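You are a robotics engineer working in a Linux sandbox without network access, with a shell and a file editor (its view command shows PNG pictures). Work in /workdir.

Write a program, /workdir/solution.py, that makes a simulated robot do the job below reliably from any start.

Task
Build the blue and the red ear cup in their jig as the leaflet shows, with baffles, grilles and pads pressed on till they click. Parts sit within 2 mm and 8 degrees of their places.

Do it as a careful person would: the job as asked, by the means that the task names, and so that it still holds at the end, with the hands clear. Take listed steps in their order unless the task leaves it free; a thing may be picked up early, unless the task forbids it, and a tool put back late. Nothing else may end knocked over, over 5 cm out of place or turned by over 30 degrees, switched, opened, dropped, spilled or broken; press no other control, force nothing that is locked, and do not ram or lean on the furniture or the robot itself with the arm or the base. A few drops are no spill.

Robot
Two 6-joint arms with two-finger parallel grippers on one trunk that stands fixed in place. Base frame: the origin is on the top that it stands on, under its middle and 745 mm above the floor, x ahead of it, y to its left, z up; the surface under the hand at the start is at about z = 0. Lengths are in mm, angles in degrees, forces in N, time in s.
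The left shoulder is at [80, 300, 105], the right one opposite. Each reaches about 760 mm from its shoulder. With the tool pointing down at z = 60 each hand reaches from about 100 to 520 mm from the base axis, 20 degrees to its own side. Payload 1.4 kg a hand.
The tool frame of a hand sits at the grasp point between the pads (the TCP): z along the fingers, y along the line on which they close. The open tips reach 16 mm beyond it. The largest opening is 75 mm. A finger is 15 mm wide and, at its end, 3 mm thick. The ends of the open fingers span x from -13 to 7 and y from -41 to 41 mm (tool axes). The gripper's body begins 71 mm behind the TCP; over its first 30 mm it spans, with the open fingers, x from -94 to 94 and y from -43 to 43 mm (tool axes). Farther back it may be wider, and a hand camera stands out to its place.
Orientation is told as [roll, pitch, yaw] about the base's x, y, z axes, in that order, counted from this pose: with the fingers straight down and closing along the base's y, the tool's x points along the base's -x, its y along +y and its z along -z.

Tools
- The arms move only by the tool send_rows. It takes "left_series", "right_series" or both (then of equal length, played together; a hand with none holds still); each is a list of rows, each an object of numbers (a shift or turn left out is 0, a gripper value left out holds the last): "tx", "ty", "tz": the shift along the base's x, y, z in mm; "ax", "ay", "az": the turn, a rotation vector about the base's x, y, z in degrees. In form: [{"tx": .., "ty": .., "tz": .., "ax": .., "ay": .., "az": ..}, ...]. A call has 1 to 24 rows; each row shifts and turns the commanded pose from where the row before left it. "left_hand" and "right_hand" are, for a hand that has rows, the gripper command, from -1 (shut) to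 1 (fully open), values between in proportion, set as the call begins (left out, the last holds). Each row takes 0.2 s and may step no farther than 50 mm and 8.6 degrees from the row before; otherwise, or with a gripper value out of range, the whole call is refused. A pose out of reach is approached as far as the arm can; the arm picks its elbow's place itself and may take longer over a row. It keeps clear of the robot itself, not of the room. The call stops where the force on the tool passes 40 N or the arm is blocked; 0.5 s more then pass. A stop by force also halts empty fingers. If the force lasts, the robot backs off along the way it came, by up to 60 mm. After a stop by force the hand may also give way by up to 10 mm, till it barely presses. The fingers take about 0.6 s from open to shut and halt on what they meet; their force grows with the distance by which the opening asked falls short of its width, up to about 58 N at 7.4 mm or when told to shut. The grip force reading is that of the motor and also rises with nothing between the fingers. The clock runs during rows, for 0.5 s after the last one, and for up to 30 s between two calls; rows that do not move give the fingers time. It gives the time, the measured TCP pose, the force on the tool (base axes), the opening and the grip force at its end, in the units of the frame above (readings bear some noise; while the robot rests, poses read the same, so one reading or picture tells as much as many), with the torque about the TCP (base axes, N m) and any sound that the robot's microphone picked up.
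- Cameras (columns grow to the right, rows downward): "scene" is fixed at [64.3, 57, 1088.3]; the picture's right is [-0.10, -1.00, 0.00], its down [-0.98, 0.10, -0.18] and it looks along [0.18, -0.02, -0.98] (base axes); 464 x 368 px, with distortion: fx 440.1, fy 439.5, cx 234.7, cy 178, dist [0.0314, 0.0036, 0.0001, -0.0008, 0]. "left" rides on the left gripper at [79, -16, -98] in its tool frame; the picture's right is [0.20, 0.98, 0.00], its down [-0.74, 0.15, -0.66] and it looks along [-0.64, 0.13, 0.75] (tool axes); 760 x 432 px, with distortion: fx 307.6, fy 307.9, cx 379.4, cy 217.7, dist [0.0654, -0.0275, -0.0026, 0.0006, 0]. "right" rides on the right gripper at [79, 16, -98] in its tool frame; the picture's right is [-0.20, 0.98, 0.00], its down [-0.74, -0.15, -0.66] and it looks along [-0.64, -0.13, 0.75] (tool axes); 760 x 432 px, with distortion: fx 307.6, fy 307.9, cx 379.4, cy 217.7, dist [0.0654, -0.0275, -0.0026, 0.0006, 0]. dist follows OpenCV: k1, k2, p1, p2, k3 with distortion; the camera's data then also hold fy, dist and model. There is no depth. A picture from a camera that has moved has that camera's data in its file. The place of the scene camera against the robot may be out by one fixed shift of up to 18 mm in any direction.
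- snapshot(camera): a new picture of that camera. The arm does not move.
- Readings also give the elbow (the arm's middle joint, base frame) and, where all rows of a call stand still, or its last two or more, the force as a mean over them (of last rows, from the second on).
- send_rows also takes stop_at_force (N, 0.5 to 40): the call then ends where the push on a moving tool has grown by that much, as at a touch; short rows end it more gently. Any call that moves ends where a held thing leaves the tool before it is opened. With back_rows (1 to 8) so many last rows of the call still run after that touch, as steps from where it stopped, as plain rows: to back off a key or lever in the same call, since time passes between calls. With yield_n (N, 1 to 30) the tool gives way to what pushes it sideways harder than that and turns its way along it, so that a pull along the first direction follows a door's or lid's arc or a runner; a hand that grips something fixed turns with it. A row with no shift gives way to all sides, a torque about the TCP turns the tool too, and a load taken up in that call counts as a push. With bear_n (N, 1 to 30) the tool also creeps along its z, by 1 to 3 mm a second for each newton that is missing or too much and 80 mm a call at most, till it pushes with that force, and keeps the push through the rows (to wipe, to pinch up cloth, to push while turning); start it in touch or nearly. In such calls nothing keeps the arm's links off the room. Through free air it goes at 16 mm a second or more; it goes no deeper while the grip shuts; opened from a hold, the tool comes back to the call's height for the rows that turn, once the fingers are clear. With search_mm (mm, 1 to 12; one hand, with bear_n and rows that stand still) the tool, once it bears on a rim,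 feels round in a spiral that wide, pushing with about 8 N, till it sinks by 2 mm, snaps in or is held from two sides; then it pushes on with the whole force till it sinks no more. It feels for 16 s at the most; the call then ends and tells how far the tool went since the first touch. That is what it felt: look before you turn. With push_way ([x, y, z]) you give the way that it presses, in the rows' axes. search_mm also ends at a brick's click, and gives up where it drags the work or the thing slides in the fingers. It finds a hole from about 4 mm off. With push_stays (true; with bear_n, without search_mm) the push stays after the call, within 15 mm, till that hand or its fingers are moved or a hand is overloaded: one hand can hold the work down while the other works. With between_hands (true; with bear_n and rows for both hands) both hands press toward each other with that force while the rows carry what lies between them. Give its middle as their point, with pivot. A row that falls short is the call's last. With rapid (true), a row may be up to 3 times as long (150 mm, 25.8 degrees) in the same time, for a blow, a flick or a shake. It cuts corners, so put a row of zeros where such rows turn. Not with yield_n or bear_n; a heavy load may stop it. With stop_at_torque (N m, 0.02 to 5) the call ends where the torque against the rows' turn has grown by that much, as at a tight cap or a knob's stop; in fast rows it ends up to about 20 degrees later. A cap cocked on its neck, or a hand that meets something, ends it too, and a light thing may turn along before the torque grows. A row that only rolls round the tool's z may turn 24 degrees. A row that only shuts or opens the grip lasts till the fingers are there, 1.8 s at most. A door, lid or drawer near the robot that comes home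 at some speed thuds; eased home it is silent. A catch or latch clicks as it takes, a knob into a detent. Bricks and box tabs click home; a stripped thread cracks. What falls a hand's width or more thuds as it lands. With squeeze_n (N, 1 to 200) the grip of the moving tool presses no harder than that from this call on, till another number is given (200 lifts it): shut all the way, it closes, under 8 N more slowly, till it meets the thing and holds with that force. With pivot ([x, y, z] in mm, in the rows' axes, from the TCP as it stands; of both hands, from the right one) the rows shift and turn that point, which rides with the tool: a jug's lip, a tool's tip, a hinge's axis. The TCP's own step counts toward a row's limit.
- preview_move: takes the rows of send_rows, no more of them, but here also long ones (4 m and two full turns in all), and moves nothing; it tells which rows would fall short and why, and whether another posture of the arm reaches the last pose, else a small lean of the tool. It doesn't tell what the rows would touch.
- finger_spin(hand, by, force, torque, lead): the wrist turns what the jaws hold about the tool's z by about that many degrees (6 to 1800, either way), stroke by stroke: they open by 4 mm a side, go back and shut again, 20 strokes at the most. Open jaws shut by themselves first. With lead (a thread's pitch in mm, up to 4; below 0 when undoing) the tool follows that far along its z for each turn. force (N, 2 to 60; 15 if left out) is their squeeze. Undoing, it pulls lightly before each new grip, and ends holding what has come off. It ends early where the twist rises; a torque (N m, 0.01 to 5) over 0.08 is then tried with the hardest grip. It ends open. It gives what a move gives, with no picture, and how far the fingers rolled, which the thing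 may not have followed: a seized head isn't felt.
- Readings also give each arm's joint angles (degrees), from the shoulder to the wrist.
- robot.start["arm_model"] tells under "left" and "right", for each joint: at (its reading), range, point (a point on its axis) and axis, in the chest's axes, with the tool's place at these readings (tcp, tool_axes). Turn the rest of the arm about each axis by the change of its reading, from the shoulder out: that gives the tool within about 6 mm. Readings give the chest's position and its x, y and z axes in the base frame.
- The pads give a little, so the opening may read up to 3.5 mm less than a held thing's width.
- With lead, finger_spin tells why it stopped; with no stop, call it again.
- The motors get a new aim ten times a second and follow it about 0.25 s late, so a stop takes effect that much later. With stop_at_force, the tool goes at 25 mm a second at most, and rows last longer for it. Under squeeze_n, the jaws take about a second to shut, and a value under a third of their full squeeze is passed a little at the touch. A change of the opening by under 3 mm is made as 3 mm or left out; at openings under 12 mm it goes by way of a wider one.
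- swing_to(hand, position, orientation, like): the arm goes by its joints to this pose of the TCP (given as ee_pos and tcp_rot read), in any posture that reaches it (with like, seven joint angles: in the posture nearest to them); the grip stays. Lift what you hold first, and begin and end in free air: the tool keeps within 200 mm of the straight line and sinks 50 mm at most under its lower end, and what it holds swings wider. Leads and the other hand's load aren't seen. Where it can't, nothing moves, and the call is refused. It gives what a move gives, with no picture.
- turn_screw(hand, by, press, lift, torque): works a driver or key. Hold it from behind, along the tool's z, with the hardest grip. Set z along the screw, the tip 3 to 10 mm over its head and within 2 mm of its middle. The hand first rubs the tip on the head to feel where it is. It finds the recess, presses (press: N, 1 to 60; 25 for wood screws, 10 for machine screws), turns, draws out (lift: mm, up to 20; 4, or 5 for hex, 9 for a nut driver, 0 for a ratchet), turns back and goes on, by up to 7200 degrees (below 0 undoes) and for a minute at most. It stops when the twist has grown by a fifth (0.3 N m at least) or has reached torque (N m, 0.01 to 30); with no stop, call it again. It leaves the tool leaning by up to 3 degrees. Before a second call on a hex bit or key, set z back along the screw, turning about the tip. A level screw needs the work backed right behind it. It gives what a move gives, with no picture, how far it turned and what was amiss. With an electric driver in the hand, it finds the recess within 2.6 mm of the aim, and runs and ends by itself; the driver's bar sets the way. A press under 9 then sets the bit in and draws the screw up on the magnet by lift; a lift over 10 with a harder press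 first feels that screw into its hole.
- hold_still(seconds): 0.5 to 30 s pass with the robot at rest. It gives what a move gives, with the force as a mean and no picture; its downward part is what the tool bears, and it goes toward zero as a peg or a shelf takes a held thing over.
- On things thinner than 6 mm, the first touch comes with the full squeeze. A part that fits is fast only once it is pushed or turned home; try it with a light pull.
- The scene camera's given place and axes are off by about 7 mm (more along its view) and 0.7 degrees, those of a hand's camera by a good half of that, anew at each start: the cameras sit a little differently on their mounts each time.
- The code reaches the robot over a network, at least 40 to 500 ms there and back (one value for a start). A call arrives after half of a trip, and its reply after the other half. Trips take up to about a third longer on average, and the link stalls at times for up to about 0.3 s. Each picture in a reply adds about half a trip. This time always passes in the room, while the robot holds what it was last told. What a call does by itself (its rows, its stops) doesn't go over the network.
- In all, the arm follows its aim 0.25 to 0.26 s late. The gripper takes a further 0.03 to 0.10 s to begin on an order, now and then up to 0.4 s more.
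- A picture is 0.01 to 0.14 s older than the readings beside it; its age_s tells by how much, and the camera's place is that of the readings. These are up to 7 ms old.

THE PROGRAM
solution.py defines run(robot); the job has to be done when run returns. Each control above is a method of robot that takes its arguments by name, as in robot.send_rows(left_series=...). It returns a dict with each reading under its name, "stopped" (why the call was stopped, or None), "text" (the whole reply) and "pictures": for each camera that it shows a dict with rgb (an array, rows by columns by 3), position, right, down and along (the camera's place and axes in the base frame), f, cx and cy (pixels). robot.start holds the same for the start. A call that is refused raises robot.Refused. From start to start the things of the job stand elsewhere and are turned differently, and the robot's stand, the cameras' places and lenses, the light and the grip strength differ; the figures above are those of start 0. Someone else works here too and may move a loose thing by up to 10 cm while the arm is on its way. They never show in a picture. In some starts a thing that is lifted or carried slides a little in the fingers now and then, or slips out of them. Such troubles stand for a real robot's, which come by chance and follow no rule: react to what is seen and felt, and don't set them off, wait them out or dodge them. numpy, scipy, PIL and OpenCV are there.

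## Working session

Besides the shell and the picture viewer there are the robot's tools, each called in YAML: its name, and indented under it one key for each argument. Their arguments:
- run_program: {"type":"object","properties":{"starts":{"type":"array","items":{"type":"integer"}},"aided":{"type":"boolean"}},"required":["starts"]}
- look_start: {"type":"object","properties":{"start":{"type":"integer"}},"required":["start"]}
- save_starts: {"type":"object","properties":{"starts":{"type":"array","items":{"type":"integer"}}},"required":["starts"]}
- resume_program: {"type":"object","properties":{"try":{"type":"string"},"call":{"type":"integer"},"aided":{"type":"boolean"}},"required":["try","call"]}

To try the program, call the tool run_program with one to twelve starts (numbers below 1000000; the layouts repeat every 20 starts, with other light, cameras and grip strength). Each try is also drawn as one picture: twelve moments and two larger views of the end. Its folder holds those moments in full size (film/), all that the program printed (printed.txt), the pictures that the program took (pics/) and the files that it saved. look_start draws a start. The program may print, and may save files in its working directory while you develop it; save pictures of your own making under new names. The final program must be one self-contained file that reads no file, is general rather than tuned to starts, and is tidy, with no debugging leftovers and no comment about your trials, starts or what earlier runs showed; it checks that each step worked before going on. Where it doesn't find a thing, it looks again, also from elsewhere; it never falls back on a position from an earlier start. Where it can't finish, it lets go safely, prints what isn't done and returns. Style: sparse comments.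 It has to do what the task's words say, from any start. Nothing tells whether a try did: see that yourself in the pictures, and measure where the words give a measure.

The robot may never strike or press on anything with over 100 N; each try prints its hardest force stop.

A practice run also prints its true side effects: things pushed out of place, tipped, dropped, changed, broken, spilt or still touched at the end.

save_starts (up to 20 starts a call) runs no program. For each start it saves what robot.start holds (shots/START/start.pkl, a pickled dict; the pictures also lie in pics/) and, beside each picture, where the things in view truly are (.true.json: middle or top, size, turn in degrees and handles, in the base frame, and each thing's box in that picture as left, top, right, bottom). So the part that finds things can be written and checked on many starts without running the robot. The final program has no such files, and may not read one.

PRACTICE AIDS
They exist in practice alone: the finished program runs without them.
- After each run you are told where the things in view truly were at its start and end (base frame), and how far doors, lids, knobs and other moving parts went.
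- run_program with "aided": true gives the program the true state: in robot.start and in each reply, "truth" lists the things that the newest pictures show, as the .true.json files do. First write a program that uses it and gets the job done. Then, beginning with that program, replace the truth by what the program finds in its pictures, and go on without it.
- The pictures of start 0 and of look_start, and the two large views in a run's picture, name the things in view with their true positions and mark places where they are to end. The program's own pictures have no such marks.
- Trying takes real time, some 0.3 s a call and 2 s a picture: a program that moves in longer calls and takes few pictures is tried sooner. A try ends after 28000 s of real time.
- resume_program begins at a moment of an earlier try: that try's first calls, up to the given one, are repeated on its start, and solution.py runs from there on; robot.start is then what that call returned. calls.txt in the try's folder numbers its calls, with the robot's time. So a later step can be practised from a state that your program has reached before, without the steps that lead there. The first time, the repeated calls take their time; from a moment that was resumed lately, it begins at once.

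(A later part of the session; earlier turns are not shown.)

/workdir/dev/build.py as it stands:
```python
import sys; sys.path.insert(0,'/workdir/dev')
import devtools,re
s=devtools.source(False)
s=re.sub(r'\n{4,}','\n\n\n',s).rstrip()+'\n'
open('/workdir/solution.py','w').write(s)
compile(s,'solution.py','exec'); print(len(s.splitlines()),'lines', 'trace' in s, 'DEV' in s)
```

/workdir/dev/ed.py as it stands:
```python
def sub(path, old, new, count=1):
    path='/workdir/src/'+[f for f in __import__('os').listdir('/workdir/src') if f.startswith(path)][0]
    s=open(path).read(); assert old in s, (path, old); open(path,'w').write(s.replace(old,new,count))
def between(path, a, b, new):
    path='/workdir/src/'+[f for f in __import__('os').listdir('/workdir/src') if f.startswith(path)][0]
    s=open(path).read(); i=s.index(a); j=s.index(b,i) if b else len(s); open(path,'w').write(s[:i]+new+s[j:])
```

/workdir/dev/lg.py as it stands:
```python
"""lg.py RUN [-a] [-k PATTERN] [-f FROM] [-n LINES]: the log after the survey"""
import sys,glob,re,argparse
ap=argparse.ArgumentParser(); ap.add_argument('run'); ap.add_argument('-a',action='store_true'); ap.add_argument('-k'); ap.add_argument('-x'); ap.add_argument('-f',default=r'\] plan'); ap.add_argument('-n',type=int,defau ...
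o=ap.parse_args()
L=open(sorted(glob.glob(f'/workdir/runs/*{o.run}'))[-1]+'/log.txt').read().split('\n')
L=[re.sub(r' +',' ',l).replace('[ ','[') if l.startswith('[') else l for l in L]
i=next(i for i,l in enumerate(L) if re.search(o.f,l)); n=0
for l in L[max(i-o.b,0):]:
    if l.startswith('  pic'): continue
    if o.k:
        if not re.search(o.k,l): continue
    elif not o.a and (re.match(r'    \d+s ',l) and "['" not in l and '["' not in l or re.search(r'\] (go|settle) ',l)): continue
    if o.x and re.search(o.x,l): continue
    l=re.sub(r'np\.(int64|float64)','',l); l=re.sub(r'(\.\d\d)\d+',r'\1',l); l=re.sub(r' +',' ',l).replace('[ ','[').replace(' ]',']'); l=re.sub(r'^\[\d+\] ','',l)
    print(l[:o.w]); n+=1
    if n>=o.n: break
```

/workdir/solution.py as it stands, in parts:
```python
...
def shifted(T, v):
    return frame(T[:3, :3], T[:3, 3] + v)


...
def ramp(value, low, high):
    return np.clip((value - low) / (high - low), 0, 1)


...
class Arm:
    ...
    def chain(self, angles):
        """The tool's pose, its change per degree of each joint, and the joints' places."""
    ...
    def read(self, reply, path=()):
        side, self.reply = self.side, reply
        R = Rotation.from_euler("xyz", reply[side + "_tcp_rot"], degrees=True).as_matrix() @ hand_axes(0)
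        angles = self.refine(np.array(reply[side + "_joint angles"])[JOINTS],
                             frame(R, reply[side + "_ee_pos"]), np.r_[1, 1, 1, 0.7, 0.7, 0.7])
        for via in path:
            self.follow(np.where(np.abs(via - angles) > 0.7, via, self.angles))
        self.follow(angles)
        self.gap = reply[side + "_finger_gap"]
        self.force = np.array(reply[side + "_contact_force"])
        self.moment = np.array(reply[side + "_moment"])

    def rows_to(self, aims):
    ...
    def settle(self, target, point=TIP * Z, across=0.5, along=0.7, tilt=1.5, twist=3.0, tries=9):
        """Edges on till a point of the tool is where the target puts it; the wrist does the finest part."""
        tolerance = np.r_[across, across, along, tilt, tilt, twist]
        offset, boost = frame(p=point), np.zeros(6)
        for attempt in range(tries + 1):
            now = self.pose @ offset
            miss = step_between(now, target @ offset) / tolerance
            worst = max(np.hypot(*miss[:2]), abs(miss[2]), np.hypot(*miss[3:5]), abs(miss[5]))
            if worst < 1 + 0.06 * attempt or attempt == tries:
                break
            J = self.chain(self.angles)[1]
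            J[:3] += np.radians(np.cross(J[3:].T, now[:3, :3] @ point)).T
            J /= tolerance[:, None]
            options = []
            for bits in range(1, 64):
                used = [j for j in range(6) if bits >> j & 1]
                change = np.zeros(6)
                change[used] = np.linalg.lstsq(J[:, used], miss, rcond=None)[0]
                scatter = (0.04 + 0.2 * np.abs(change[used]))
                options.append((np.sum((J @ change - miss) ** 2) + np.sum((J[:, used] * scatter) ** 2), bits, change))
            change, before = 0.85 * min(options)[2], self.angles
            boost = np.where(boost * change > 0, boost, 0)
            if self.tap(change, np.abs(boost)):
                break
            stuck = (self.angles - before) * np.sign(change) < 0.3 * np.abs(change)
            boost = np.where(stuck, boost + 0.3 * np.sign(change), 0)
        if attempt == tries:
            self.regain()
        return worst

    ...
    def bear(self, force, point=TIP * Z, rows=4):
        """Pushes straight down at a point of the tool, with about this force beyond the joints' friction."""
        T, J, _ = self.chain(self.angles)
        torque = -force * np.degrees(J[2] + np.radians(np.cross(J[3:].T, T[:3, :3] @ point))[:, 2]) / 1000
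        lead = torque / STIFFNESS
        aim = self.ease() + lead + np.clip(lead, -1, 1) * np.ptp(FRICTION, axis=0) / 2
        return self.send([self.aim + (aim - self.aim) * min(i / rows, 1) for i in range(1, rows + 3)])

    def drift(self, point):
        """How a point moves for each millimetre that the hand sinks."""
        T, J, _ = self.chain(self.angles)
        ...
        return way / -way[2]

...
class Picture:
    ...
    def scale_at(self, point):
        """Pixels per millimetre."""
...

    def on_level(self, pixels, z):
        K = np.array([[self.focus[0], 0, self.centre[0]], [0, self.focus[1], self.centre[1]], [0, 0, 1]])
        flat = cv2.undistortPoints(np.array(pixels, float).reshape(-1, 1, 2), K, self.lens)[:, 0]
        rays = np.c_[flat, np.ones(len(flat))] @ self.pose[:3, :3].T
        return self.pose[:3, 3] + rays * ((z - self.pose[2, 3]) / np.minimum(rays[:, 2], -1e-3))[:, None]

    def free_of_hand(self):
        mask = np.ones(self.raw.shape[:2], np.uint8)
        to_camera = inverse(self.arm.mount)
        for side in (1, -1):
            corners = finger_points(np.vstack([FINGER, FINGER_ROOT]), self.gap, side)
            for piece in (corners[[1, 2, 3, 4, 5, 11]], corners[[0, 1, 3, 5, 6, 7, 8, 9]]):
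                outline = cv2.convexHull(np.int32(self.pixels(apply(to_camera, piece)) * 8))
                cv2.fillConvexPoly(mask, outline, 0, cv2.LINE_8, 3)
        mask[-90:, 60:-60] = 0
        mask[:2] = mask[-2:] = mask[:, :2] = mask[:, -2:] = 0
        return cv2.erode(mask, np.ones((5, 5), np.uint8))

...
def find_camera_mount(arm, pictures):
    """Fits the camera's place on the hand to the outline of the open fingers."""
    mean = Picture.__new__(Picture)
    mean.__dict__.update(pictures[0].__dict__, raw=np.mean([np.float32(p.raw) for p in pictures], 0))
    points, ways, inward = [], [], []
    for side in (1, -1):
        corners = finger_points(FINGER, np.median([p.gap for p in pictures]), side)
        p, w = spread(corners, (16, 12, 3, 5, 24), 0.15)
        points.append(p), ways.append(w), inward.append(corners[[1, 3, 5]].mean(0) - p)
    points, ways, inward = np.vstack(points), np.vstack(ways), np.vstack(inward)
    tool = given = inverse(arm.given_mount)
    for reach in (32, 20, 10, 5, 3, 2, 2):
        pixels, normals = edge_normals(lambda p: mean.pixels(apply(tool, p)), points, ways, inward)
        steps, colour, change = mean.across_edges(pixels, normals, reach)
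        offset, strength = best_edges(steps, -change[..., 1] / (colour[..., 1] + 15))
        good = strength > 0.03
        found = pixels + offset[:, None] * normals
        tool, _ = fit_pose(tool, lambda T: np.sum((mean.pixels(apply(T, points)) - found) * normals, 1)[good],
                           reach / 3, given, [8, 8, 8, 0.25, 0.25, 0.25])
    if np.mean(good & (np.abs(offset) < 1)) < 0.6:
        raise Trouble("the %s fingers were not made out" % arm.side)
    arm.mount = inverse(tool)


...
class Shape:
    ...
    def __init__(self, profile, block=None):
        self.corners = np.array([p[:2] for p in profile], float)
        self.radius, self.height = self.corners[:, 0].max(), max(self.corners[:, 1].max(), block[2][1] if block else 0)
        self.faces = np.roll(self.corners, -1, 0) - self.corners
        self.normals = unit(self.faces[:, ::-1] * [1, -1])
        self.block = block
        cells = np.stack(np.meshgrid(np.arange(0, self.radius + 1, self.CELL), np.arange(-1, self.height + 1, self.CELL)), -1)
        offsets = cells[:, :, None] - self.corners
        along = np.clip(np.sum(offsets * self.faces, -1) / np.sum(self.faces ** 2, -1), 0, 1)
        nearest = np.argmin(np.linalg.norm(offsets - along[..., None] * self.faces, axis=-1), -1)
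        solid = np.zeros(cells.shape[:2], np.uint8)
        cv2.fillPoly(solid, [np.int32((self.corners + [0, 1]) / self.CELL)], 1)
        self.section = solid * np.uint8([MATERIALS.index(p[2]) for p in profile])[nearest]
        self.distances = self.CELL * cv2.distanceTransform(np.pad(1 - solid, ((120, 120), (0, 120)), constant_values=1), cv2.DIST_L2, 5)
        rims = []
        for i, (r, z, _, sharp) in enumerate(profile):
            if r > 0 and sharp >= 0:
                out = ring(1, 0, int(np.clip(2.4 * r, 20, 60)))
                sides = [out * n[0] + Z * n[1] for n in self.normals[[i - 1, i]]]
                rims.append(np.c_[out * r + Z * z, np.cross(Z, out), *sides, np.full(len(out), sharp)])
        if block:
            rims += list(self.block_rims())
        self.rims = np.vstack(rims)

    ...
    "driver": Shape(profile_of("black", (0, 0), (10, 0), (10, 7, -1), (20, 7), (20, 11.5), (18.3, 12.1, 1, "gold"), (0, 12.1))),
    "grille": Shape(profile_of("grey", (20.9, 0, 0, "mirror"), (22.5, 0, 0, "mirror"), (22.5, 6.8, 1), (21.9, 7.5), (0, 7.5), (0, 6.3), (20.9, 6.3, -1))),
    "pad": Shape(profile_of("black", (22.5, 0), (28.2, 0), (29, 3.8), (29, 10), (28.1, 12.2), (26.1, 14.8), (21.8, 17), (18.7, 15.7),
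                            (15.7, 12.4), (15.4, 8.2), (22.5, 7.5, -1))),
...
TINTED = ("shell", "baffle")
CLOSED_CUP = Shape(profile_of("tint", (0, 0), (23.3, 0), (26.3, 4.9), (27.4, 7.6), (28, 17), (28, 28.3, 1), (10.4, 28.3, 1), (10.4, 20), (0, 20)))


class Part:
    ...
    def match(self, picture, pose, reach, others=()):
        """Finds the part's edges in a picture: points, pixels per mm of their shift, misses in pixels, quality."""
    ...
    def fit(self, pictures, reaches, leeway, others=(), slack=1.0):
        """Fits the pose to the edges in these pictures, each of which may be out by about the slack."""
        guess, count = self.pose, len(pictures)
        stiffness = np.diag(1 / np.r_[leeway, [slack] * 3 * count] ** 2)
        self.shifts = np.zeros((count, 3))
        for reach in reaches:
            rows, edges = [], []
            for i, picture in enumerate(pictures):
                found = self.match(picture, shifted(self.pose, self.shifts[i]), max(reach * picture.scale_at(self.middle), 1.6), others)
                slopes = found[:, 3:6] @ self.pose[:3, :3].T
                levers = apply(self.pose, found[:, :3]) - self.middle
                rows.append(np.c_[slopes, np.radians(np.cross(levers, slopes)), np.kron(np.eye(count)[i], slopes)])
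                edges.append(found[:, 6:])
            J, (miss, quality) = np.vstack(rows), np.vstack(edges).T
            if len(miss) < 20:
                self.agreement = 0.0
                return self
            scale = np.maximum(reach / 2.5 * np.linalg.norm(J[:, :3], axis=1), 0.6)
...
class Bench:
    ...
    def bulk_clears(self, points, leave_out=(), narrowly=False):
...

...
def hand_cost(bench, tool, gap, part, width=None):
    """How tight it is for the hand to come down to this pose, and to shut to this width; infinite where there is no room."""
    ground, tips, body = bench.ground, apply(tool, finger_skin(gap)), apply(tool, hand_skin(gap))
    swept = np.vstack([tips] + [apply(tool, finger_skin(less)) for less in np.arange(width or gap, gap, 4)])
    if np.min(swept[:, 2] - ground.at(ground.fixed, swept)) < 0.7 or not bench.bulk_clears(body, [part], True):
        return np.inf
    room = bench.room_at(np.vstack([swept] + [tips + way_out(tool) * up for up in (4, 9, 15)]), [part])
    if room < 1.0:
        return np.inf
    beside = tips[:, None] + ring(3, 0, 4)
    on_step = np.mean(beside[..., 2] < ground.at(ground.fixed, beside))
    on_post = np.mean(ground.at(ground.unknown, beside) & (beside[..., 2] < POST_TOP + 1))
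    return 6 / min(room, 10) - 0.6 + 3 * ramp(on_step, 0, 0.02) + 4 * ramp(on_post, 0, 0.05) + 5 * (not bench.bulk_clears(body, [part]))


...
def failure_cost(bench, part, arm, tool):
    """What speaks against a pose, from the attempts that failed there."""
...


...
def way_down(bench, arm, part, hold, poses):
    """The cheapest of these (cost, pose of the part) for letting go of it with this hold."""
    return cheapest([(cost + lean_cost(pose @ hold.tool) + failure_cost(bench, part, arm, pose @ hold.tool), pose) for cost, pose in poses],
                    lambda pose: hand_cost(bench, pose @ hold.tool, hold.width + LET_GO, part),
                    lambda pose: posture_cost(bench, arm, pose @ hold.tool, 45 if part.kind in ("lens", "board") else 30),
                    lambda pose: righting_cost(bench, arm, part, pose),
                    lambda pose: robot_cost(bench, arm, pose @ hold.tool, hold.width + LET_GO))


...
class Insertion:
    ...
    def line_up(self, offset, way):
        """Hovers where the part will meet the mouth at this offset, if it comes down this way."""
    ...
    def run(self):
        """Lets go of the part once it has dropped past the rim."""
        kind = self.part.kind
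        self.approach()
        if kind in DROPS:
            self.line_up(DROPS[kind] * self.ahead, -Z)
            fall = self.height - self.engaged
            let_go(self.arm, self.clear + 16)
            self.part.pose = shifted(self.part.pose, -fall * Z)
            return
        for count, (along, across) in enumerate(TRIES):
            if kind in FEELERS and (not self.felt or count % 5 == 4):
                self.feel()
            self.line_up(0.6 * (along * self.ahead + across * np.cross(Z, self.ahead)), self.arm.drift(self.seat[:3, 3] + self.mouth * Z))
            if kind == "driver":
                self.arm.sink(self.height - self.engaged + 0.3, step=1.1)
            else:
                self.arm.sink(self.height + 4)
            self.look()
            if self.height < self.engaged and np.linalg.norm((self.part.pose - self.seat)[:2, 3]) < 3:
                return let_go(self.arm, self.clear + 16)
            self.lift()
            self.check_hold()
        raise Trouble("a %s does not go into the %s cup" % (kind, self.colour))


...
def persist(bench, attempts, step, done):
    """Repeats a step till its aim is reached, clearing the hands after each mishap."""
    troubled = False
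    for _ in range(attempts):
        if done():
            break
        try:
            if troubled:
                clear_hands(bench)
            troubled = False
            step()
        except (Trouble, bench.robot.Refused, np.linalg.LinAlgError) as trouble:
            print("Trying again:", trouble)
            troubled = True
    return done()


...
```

```bash
cd /workdir; grep -n "on_level\|\.moment" dev/devtools.py dev/fin.py dev/lg.py | head; cat > /tmp/e2.py <<'EOF'
from ed import *
between('c', '    def on_level(', '    def free_of_hand(', '')
sub('b', '''        self.moment = np.array(reply[side + "_moment"])
''', '')
sub('b', '''        T, J, _ = self.chain(self.angles)
        way = J[:3, 1]''', '''        J = self.chain(self.angles)[1]
        way = J[:3, 1]''')
sub('e', '''        self.distances = self.CELL * cv2.distanceTransform(np.pad(1 - solid, ((120, 120), (0, 120)), constant_values=1), cv2.DIST_L2, 5)
''', '''        air = np.pad(1 - solid, ((120, 120), (0, 120)), constant_values=1)
        self.distances = self.CELL * cv2.distanceTransform(air, cv2.DIST_L2, 5)
''')
sub('e', '''(22.5, 6.8, 1), (21.9, 7.5), (0, 7.5), (0, 6.3), (20.9, 6.3, -1))),''', '''(22.5, 6.8, 1), (21.9, 7.5), (0, 7.5),
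                               (0, 6.3), (20.9, 6.3, -1))),''')
sub('e', '''(28, 17), (28, 28.3, 1), (10.4, 28.3, 1), (10.4, 20), (0, 20)))''', '''(28, 17), (28, 28.3, 1), (10.4, 28.3, 1),
                              (10.4, 20), (0, 20)))''')
sub('e', '''                found = self.match(picture, shifted(self.pose, self.shifts[i]), max(reach * picture.scale_at(self.middle), 1.6), others)
''', '''                in_pixels = max(reach * picture.scale_at(self.middle), 1.6)
                found = self.match(picture, shifted(self.pose, self.shifts[i]), in_pixels, others)
''')
sub('h', '''    return 6 / min(room, 10) - 0.6 + 3 * ramp(on_step, 0, 0.02) + 4 * ramp(on_post, 0, 0.05) + 5 * (not bench.bulk_clears(body, [part]))
''', '''    return (6 / min(room, 10) - 0.6 + 3 * ramp(on_step, 0, 0.02) + 4 * ramp(on_post, 0, 0.05)
            + 5 * (not bench.bulk_clears(body, [part])))
''')
sub('h', '''failure_cost(bench, part, arm, pose @ hold.tool), pose) for cost, pose in poses],''', '''failure_cost(bench, part, arm, pose @ hold.tool), pose)
                     for cost, pose in poses],''')
sub('i', '''            self.line_up(0.6 * (along * self.ahead + across * np.cross(Z, self.ahead)), self.arm.drift(self.seat[:3, 3] + self.mouth * Z))
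''', '''            offset = 0.6 * (along * self.ahead + across * np.cross(Z, self.ahead))
            self.line_up(offset, self.arm.drift(self.seat[:3, 3] + self.mouth * Z))
''')
sub('j', "np.linalg.LinAlgError) as trouble", "ValueError) as trouble")
sub('c', '''        points.append(p), ways.append(w), inward.append(corners[[1, 3, 5]].mean(0) - p)
''', '''        points.append(p)
        ways.append(w)
        inward.append(corners[[1, 3, 5]].mean(0) - p)
''')
EOF
PYTHONPATH=dev python /tmp/e2.py; python dev/build.py; python dev/lint.py solution.py; grep -n "#" solution.py | grep -v "^[0-9]*:# ----"; cat dev/devtools.py
```

```text
dev/devtools.py:45:            s.sends.append((arm.side,aims[-1],before,arm.angles,arm.force,arm.moment,r['time_s']))
2292 lines False False
105:# Degrees by which a motor's aim has to lead its joint, for either way.
107:BREAKAWAY = 1.5  # the most that the shoulder needs to start downward
111:# A link lags behind its motor by the backlash, and by a share of the motor's lead.
115:STIFFNESS = np.array([1.05, 1.05, 1.05, 0.13, 0.13, 0.13])  # N m for each degree of lead
118:# Spread of an arm's unknown errors: joint zeros, lag, sag, tool and foot (shift, turn).
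121:SAG = np.array([0.3, 0.35, 0.95, 0.8])  # degrees that the shoulder, elbow and wrist joints give under their load
439:# A finger's outline as it shows, in the tool's frame, y counted outward from its pad.
697:            # The readings are within a few millimetres where the arm starts.
972:TABLE_HALF, TABLE_DEPTH = 605.0, 445.0  # the top's extent, from the jig's middle
975:# What each kind of part looks like from above, at which heights, and the radius of its hollow.
1170:        # On the pale jig it stands out only by its dark hole and its bright top.
1345:# Places to look from, for the left arm: distance and bearing from its foot, height, the hand's turn, its lean.
1351:# Views of the jig for the calibration: the hand's offset along its heading, height, turn and lean.
1411:# Width of the gripped wall, height of the fingertips on the part, squeeze, and the lean that suits the cup.
1414:# Height of each part's underside over the jig's plate, in the order of the leaflet.
1416:# Heights over its seat: at which a part meets the rim that guides it, at which it may be let go, and the most at which it then rests.
1422:# What is left to do for a lens that is let go at a tilt: up to 108 degrees it falls on its side, beyond that on its face.
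1654:# To feel the rim that guides a part: how far aside the part is set on it, and where on that side its edge touches.
1656:# Where to try, in steps along and across the view, till a part drops in.
1659:# Parts that are let go just over their places, aimed so far along the view: held, they would shove the cup and turn the board in it.
1661:# Ways in which a part may have moved in the fingers: degrees about the grip, millimetres toward the tips and the camera.
1663:# The opening of the fingers for pressing on a part.
2039:            # One finger is to meet the high side first.
2059:SURE, LIKELY = 0.58, 0.38  # how well a find agrees with the pictures
import numpy as np, pickle, time, glob, os, sys, types
def source(dev=True):
    s=''.join(open(f).read() for f in sorted(glob.glob('/workdir/src/[a-z]_*.py')))
    if not dev: s=''.join(l for l in s.splitlines(True) if not l.rstrip().endswith('# DEV'))
    return s
def load():
    m=types.ModuleType('sol'); sys.modules['sol']=m
    src=source(); open('/tmp/sol_%d.py'%os.getpid(),'w').write(src)
    exec(compile(src,'/tmp/sol_%d.py'%os.getpid(),'exec'),m.__dict__); return m
class Rec:
    def __init__(s,m,robot):
        s.m=m; s.robot=robot; s.f=open('log.txt','w',buffering=1); s.t0=time.time(); s.pics=[]; s.sends=[]; s.sights=[]; m.trace=s; s.n=0; s.truth=None; s.troubles=0; s.most=7; s.cap=4000
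        np.set_printoptions(precision=2,suppress=True,linewidth=220)
        s.truths=[]; snap=robot.snapshot
        def snapshot(**k):
            r=snap(**k); s.truths.append(r.get('truth')); return r
        robot.snapshot=snapshot
        s.calls=0
        def counted(f):
            def g(**k):
                s.calls+=1; return f(**k)
            return g
        for name in ('snapshot','send_rows','preview_move','swing_to','hold_still'): setattr(robot,name,counted(getattr(robot,name)))
    def __call__(s,kind,*a):
        if kind=='bench': s.bench=a[0]; return
        if kind=='step':
            b=a[0]; s.f.write(f'step {a[1]} {a[2]} call {s.calls}\n'); os.makedirs('state',exist_ok=True)
            if not os.path.exists('state/ground.pkl'): pickle.dump(b.ground,open('state/ground.pkl','wb'))
            ids={id(v):k for k,v in dict(s.m.SHAPES,closed=s.m.CLOSED_CUP,robot=s.robot,ground=b.ground,pictures=b.pictures).items()}
            class P(pickle.Pickler):
                def persistent_id(_,o): return 'reply' if any(o is x.reply for x in b.arms) else ids.get(id(o))
            with open(f'state/{s.calls}.pkl','wb') as f: P(f).dump(b)
            return
        if kind=='picture':
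            p,d=a; p.index=len(s.pics); s.pics.append(p); s.f.write(f'  pic {p.index} {p.arm.side}\n'); return
        if kind=='sight':
            part,p,step=a; s.sights.append((p.index,part.kind,part.colour,s.m.inverse(p.pose)@part.pose,part.agreement))
            T=[t for t in s.truths[p.index] or [] if KIND.get(t['name'])==part.kind]
            t=T and min(T,key=lambda t:np.linalg.norm(t['centre']-part.middle))
            s.f.write(f"  sight {part.kind} pic {p.index} agr {part.agreement:.2f} at {part.middle.round(1)} tilt {part.tilt:.1f} moved {step[:3].round(1)}"+(f" TRUE {t['centre']} t{t['tilt']} y{t['yaw']}" if t else '')+"\n"); return
        if kind=='send':
            arm,aims,before,r,o=a; s.n+=1
            ex=[l for l in r['text'].split('\n') if not l.startswith(('left_','right_','chest','time_s')) and 'joints allow' not in l]
            s.truth=r.get('truth',s.truth)
            s.sends.append((arm.side,aims[-1],before,arm.angles,arm.force,arm.moment,r['time_s']))
            T=arm.pose
            s.f.write(f"    {r['time_s']:.0f}s {arm.side[0]} n{len(aims)} tip {(T[:3,3]+16*T[:3,2]).round(1)} F {arm.force} gap {arm.gap} {o if o else ''} {ex if ex else ''}\n"); return
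        if kind=='clear': return
        s.f.write(f'[{time.time()-s.t0:.0f}] '+kind+' '+' '.join(str(x) for x in a)+'\n')
        s.troubles+=kind=='TROUBLE'
        if s.troubles>=s.most or time.time()-s.t0>s.cap: s.most=s.cap=1e9; raise SystemError('dev guard')
    def save(s,bench,**more):
        for a in bench.arms: a.robot=a.reply=None
        r=bench.robot; bench.robot=None
        for p in s.pics:
            for k in('free','cache','unspeckled'): p.__dict__.pop(k,None)
        pickle.dump(dict(bench=bench,pics=s.pics,sends=s.sends,sights=s.sights,truths=s.truths,start={k:v for k,v in s.robot.start.items()},**more),open('data.pkl','wb'))
def unpickle(run):
    d=pickle.load(open(f'/workdir/runs/{run}/data.pkl','rb'))
    m=sys.modules['sol']; b=d['bench']
    for p in d['pics']:
        if not hasattr(p,'lag'): p.lag=p.slack*m.LAG
    if len(b.arms[0].errors)==26:
        for arm in b.arms: arm.gains=np.ones(3,np.float32); e=arm.errors; arm.errors=np.r_[e[:12],np.zeros(10),e[20:25]]
        b.jig=m.calibrate(b.arms,d['pics'],b.jig)
        for arm in b.arms: m.balance_colours(arm,[p for p in d['pics'] if p.arm is arm and p.jig_view is not None],b.jig)
    for p in d['pics']: p.free=p.free_of_hand()
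    return d
KIND={'cup shell':'shell','lamp lens':'lens','round lamp board':'board','speaker driver':'driver','baffle ring':'baffle','speaker grille':'grille','ear pad':'pad'}
def truth_parts(m,truth):
    out=[]; seen={}
    for t in truth:
        k=KIND.get(t['name'])
        if k is None: continue
        n=seen[k]=seen.get(k,-1)+1
        p=m.Part(k,('blue','red')[n%2] if k in('shell','baffle') else None,m.frame(m.turn([0,0,t['yaw']]),np.array(t['centre'])-[0,0,m.SHAPES[k].height/2]))
        if t['tilt']==0: p.pose[2,3]=t['foot_top_z'][0]
        p.t=t; out.append(p)
    return out
def layout_truth(n):
    import json
    return (lambda d:d if isinstance(d,list) else d['things'])(json.load(open(f'/workdir/shots/{n%20}/pics/000_scene.true.json')))
def overlay(m,pic,part,size=300,half=None,gamma=.7,others=()):
    import cv2
    c=pic.project(part.middle); h=half or (part.shape.radius+7)*pic.scale_at(part.middle)*1.15; k=size/2/h
    im=cv2.warpAffine(pic.raw,np.array([[k,0,size/2-k*c[0]],[0,k,size/2-k*c[1]]]),(size,size),flags=cv2.INTER_CUBIC)
    im=((im/255.)**gamma*255).astype(np.uint8)
    f=part.match(pic,part.pose,1.5,others)
    for q,e,w in zip(pic.project(m.apply(part.pose,f[:,:3])),f[:,6],f[:,7]):
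        cv2.circle(im,tuple(np.int32((k*(q-c)+size/2)*4)),5,(255,255,0) if w>.3 and abs(e)<.9 else (255,0,255),-1,cv2.LINE_AA,2)
    return im
def sheet(ims,cols,path='/tmp/v.png'):
    import cv2
    ims=list(ims)
    while len(ims)%cols: ims.append(ims[0]*0)
    cv2.imwrite(path,np.vstack([np.hstack(ims[i:i+cols]) for i in range(0,len(ims),cols)])[...,::-1])

def restore(m,robot,run,call):
    d=f'/workdir/runs/{run}/state/'
    known=dict(m.SHAPES,closed=m.CLOSED_CUP,robot=robot,ground=pickle.load(open(d+'ground.pkl','rb')),pictures=[],reply=robot.start)
    class U(pickle.Unpickler):
        def persistent_load(_,k): return known[k]
    b=U(open(d+f'{call}.pkl','rb')).load()
    m.Bench=lambda robot:b; m.survey=lambda bench:None
    return b
```

```bash
cd /workdir; sed -i 's/arm.force,arm.moment,/arm.force,None,/' dev/devtools.py; python dev/build.py; cp solution.py dev/solution_v2.py; sed -n '2055,2300p' solution.py
```

```text
2292 lines False False


# ---------------------------------------------------------------- the job

SURE, LIKELY = 0.58, 0.38  # how well a find agrees with the pictures


def built(bench):
    return [(part.kind, part.cup) for part in bench.parts + bench.covered if part.cup]


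def needed(bench):
    """The (kind, colour) pairs of the parts that are not known yet."""
    wanted = [(kind, colour if kind in TINTED else None) for kind in SEATS for colour in NEST_Y]
    for part in bench.parts + bench.covered:
        wanted.remove((part.kind, part.colour))
    return wanted


def take_stock(bench, pictures, least, middle=None):
    """Looks for the unknown parts in these pictures, about a place or on the whole top."""
    half = np.array([150, 150]) if middle is not None else np.array([335, TABLE_HALF])
    middle = middle[:2] if middle is not None else np.array([385, bench.jig[1, 3]])
    found = find_parts(needed(bench), pictures, bench.ground, bench.parts, middle - half, middle + half, least)
    for part in found:
        bench.ground.account_for(part)
        part.sought = pictures is not bench.pictures
    bench.parts += found


def look_about(bench, arm, place):
    """Pictures of a place from several sides."""
    out = place - arm.foot
    distance, bearing = np.hypot(*out[:2]), np.degrees(np.arctan2(out[1], out[0])) * arm.sign
    lean = float(np.clip((distance - 330) / 9, 0, 25))
    taken = []
    for twist, height in ((0, 150), (60, 130), (-60, 130)):
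        if bench.visit(arm, np.clip(distance, 200, 400), bearing, height, twist * (1 - lean / 40), lean, gap=0):
            taken.append(arm.look())
    return taken


def look_everywhere(bench):
    pictures = []
    for arm in bench.arms:
        bench.park(bench.other(arm))
        pictures += look_round(bench, arm)
    return pictures


def look_in_cup(bench, lost, colour):
    seat = seat_of(bench, colour, lost.kind)[:3, 3]
    arm = nearest_arm(bench, seat)
    bench.park(bench.other(arm))
    views = [look_at_cup(bench, arm, colour) for _ in range(3) if hand_over(bench, arm, colour, arm.heading + 55)]
    fits = [fit_at(lost.kind, lost.colour, place, views, lambda part: part.lowest - seat[2], bench.parts)
            for place in [seat, *(seat + ring(11, 0, 5))]]
    part = max(filter(None, fits), key=lambda p: p.agreement, default=None)
    if part and part.agreement > SURE:
        part.sought, part.clicked = True, lost.clicked
        bench.parts.append(part)


def seek(bench, lost, cups):
    """Looks for a part about its last place, in these cups and all over the top; a doubtful find counts last."""
    arm, before = nearest_arm(bench, lost.middle), needed(bench).count((lost.kind, lost.colour))
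    near = [cup for cup in cups if np.linalg.norm((lost.pose - seat_of(bench, cup, lost.kind))[:2, 3]) < 60]

    def missing():
        return 0 < before == needed(bench).count((lost.kind, lost.colour))

    bench.park(bench.other(arm))
    pictures = look_about(bench, arm, lost.middle)
    take_stock(bench, pictures, SURE, lost.middle)
    for cup in near:
        if missing():
            look_in_cup(bench, lost, cup)
    if missing():
        pictures += look_everywhere(bench)
        take_stock(bench, pictures, SURE)
    for cup in cups:
        if missing() and cup not in near:
            look_in_cup(bench, lost, cup)
    if missing():
        take_stock(bench, pictures, LIKELY)


def search(bench, kind, colour):
    """Finds the lost parts again, and makes sure that there is one of this kind for the cup."""
    cups = [cup for cup in NEST_Y if (kind, cup) not in built(bench) and (cup == colour or kind not in TINTED)]
    if not bench.lost and not loose(bench, kind, colour):
        bench.lost.append(Part(kind, colour if kind in TINTED else None, seat_of(bench, colour, kind)))
    while bench.lost:
        lost = bench.lost.pop()
        seek(bench, lost, cups if lost.kind == kind and lost.colour in (None, colour) else [])
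    if not loose(bench, kind, colour):
        raise Trouble("no %s was found for the %s cup" % (kind, colour))


def loose(bench, kind, colour):
    """The loose parts that would do: first one that lies in the cup, then those on its side."""
    return sorted((p for p in bench.parts if p.kind == kind and p.colour in (None, colour) and not p.cup),
                  key=lambda p: (not near_seat(bench, p, colour), -p.middle[1] * NEST_Y[colour]))


def nearest_arm(bench, place):
    return min(bench.arms, key=lambda arm: arm.distance_to(place))


def plan_aside(bench, part, taker=None):
    """The best move of a part to a free place from which the taker can get it."""
    spots = {arm: free_spots(bench, part, [arm, taker or arm]) for arm in bench.arms}
    return plan_move(bench, part, lambda arm, hold: spot_poses(arm, part, hold, spots[arm], part.tilt + 4))


def move_aside(bench, part, move):
    if move is None:
        raise lose(bench, part)
    take(bench, part, move)
    part.shunts += 1
    if not carry(bench, move.arm, move.goal):
        raise Trouble("there is no clear way to a free place")
    set_down(bench, move.arm, move.goal)


def free_hand(bench, arm):
    """Puts down what the hand still holds: on a free place, or else where it is."""
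    part, hold = arm.held, Hold(arm.held.kind, 0, 0)
    hold.tool, hold.width = inverse(arm.in_hand), arm.width
    hold.lean = np.degrees(np.arctan2(-hold.tool[2, 0], -hold.tool[2, 2]))
    poses = spot_poses(arm, part, hold, free_spots(bench, part, [arm]), 181)
    for _ in range(3):
        goal = way_down(bench, arm, part, hold, poses)[1]
        if goal is not None and carry(bench, arm, goal):
            return set_down(bench, arm, goal)
        poses = [(cost, pose) for cost, pose in poses if pose is not goal]
    arm.sink(120)
    let_go(arm, 35)


def advance(bench, kind, colour):
    """Makes one move toward having this kind of part in the cup."""
    search(bench, kind, colour)
    seat, part = seat_of(bench, colour, kind), loose(bench, kind, colour)[0]
    arm = nearest_arm(bench, seat[:3, 3])
    for other in bench.parts:
        if not other.cup and other is not part and np.linalg.norm((other.middle - seat[:3, 3])[:2]) < NEST_ROOM + other.shape.radius:
            return move_aside(bench, other, plan_aside(bench, other)[1])
    if near_seat(bench, part, colour) and (part.clicked or not part.checked):
        bench.park(bench.other(arm))
        if hand_over(bench, arm, colour, arm.heading):
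            return send_home(bench, arm, part, colour, False)
    cost, move = plan_move(bench, part, lambda arm, hold: seat_poses(arm, part, hold, seat))
    if cost > 6:
        cost_aside, aside = plan_aside(bench, part, arm)
        if cost_aside + 4 + 5 * part.shunts < cost:
            return move_aside(bench, part, aside)
    if move is None:
        other = min((p for p in beside(bench, part) if not p.cup), default=part, key=lambda p: np.linalg.norm(p.middle - part.middle))
        return move_aside(bench, other, None if other is part else plan_aside(bench, other)[1])
    take(bench, part, move)
    snaps = move.arm.snaps
    bench.failed.append((kind, move.arm, move.goal @ move.hold.tool))
    Insertion(bench, move.arm, colour, move.goal[:3, :3]).run()
    part.clicked = kind in CLICKING and move.arm.snaps > snaps
    if move.arm.distance_to(seat[:3, 3]) < 420:
        send_home(bench, move.arm, part, colour, True)
    else:
        bench.park(move.arm)


def clear_hands(bench):
    """Takes the hands up and empties them."""
    for arm in bench.arms:
        if arm.held:
            arm.held.pose = arm.pose @ arm.in_hand
            arm.fingers(0, rest=5 if gripping(arm) else 24)
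            if arm.gap < 1.5:
                arm.held, arm.dropped = None, arm.held
            elif not gripping(arm):
                arm.width = arm.gap + 1.5
        if arm.dropped:
            lose(bench, arm.dropped)
            arm.dropped = None
            arm.fingers(arm.width + LET_GO, rest=4)
        if arm.pose[2, 3] < 70:
            arm.move(shifted(arm.pose, (75 - arm.pose[2, 3]) * Z), pace=8, rest=2)
        if arm.held:
            free_hand(bench, arm)


def survey(bench):
    for arm in bench.arms:
        if arm.pose[0, 3] > 330:
            arm.move(shifted(arm.pose, [-130, 0, 35]))
    for arm in bench.arms:
        if not arm.calibrated:
            bench.park(bench.other(arm))
            get_bearings(bench, arm)
            bench.pictures += look_round(bench, arm)
            arm.calibrated = True
    bench.ground = Ground(bench.jig, bench.pictures)
    take_stock(bench, bench.pictures, LIKELY)
    if needed(bench):
        take_stock(bench, look_everywhere(bench), LIKELY)


def persist(bench, attempts, step, done):
    """Repeats a step till its aim is reached, clearing the hands after each mishap."""
    troubled = False
    for _ in range(attempts):
        if done():
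            break
        try:
            if troubled:
                clear_hands(bench)
            troubled = False
            step()
        except (Trouble, bench.robot.Refused, ValueError) as trouble:
            print("Trying again:", trouble)
            troubled = True
    return done()


def withdraw(bench):
    clear_hands(bench)
    for arm in bench.arms:
        bench.park(arm)


def run(robot):
    bench = Bench(robot)
    steps = [(kind, colour) for kind in SEATS for colour in NEST_Y]
    if persist(bench, 3, lambda: survey(bench), lambda: bool(bench.parts)):
        while steps and persist(bench, 14, lambda: advance(bench, *steps[0]), lambda: steps[0] in built(bench)):
            steps.pop(0)
    persist(bench, 3, lambda: withdraw(bench), lambda: all(arm.parked is arm.angles and not arm.held for arm in bench.arms))
    print("Not done: " + ", ".join("%s %s" % step[::-1] for step in steps) if steps else "Both cups are built.")
```

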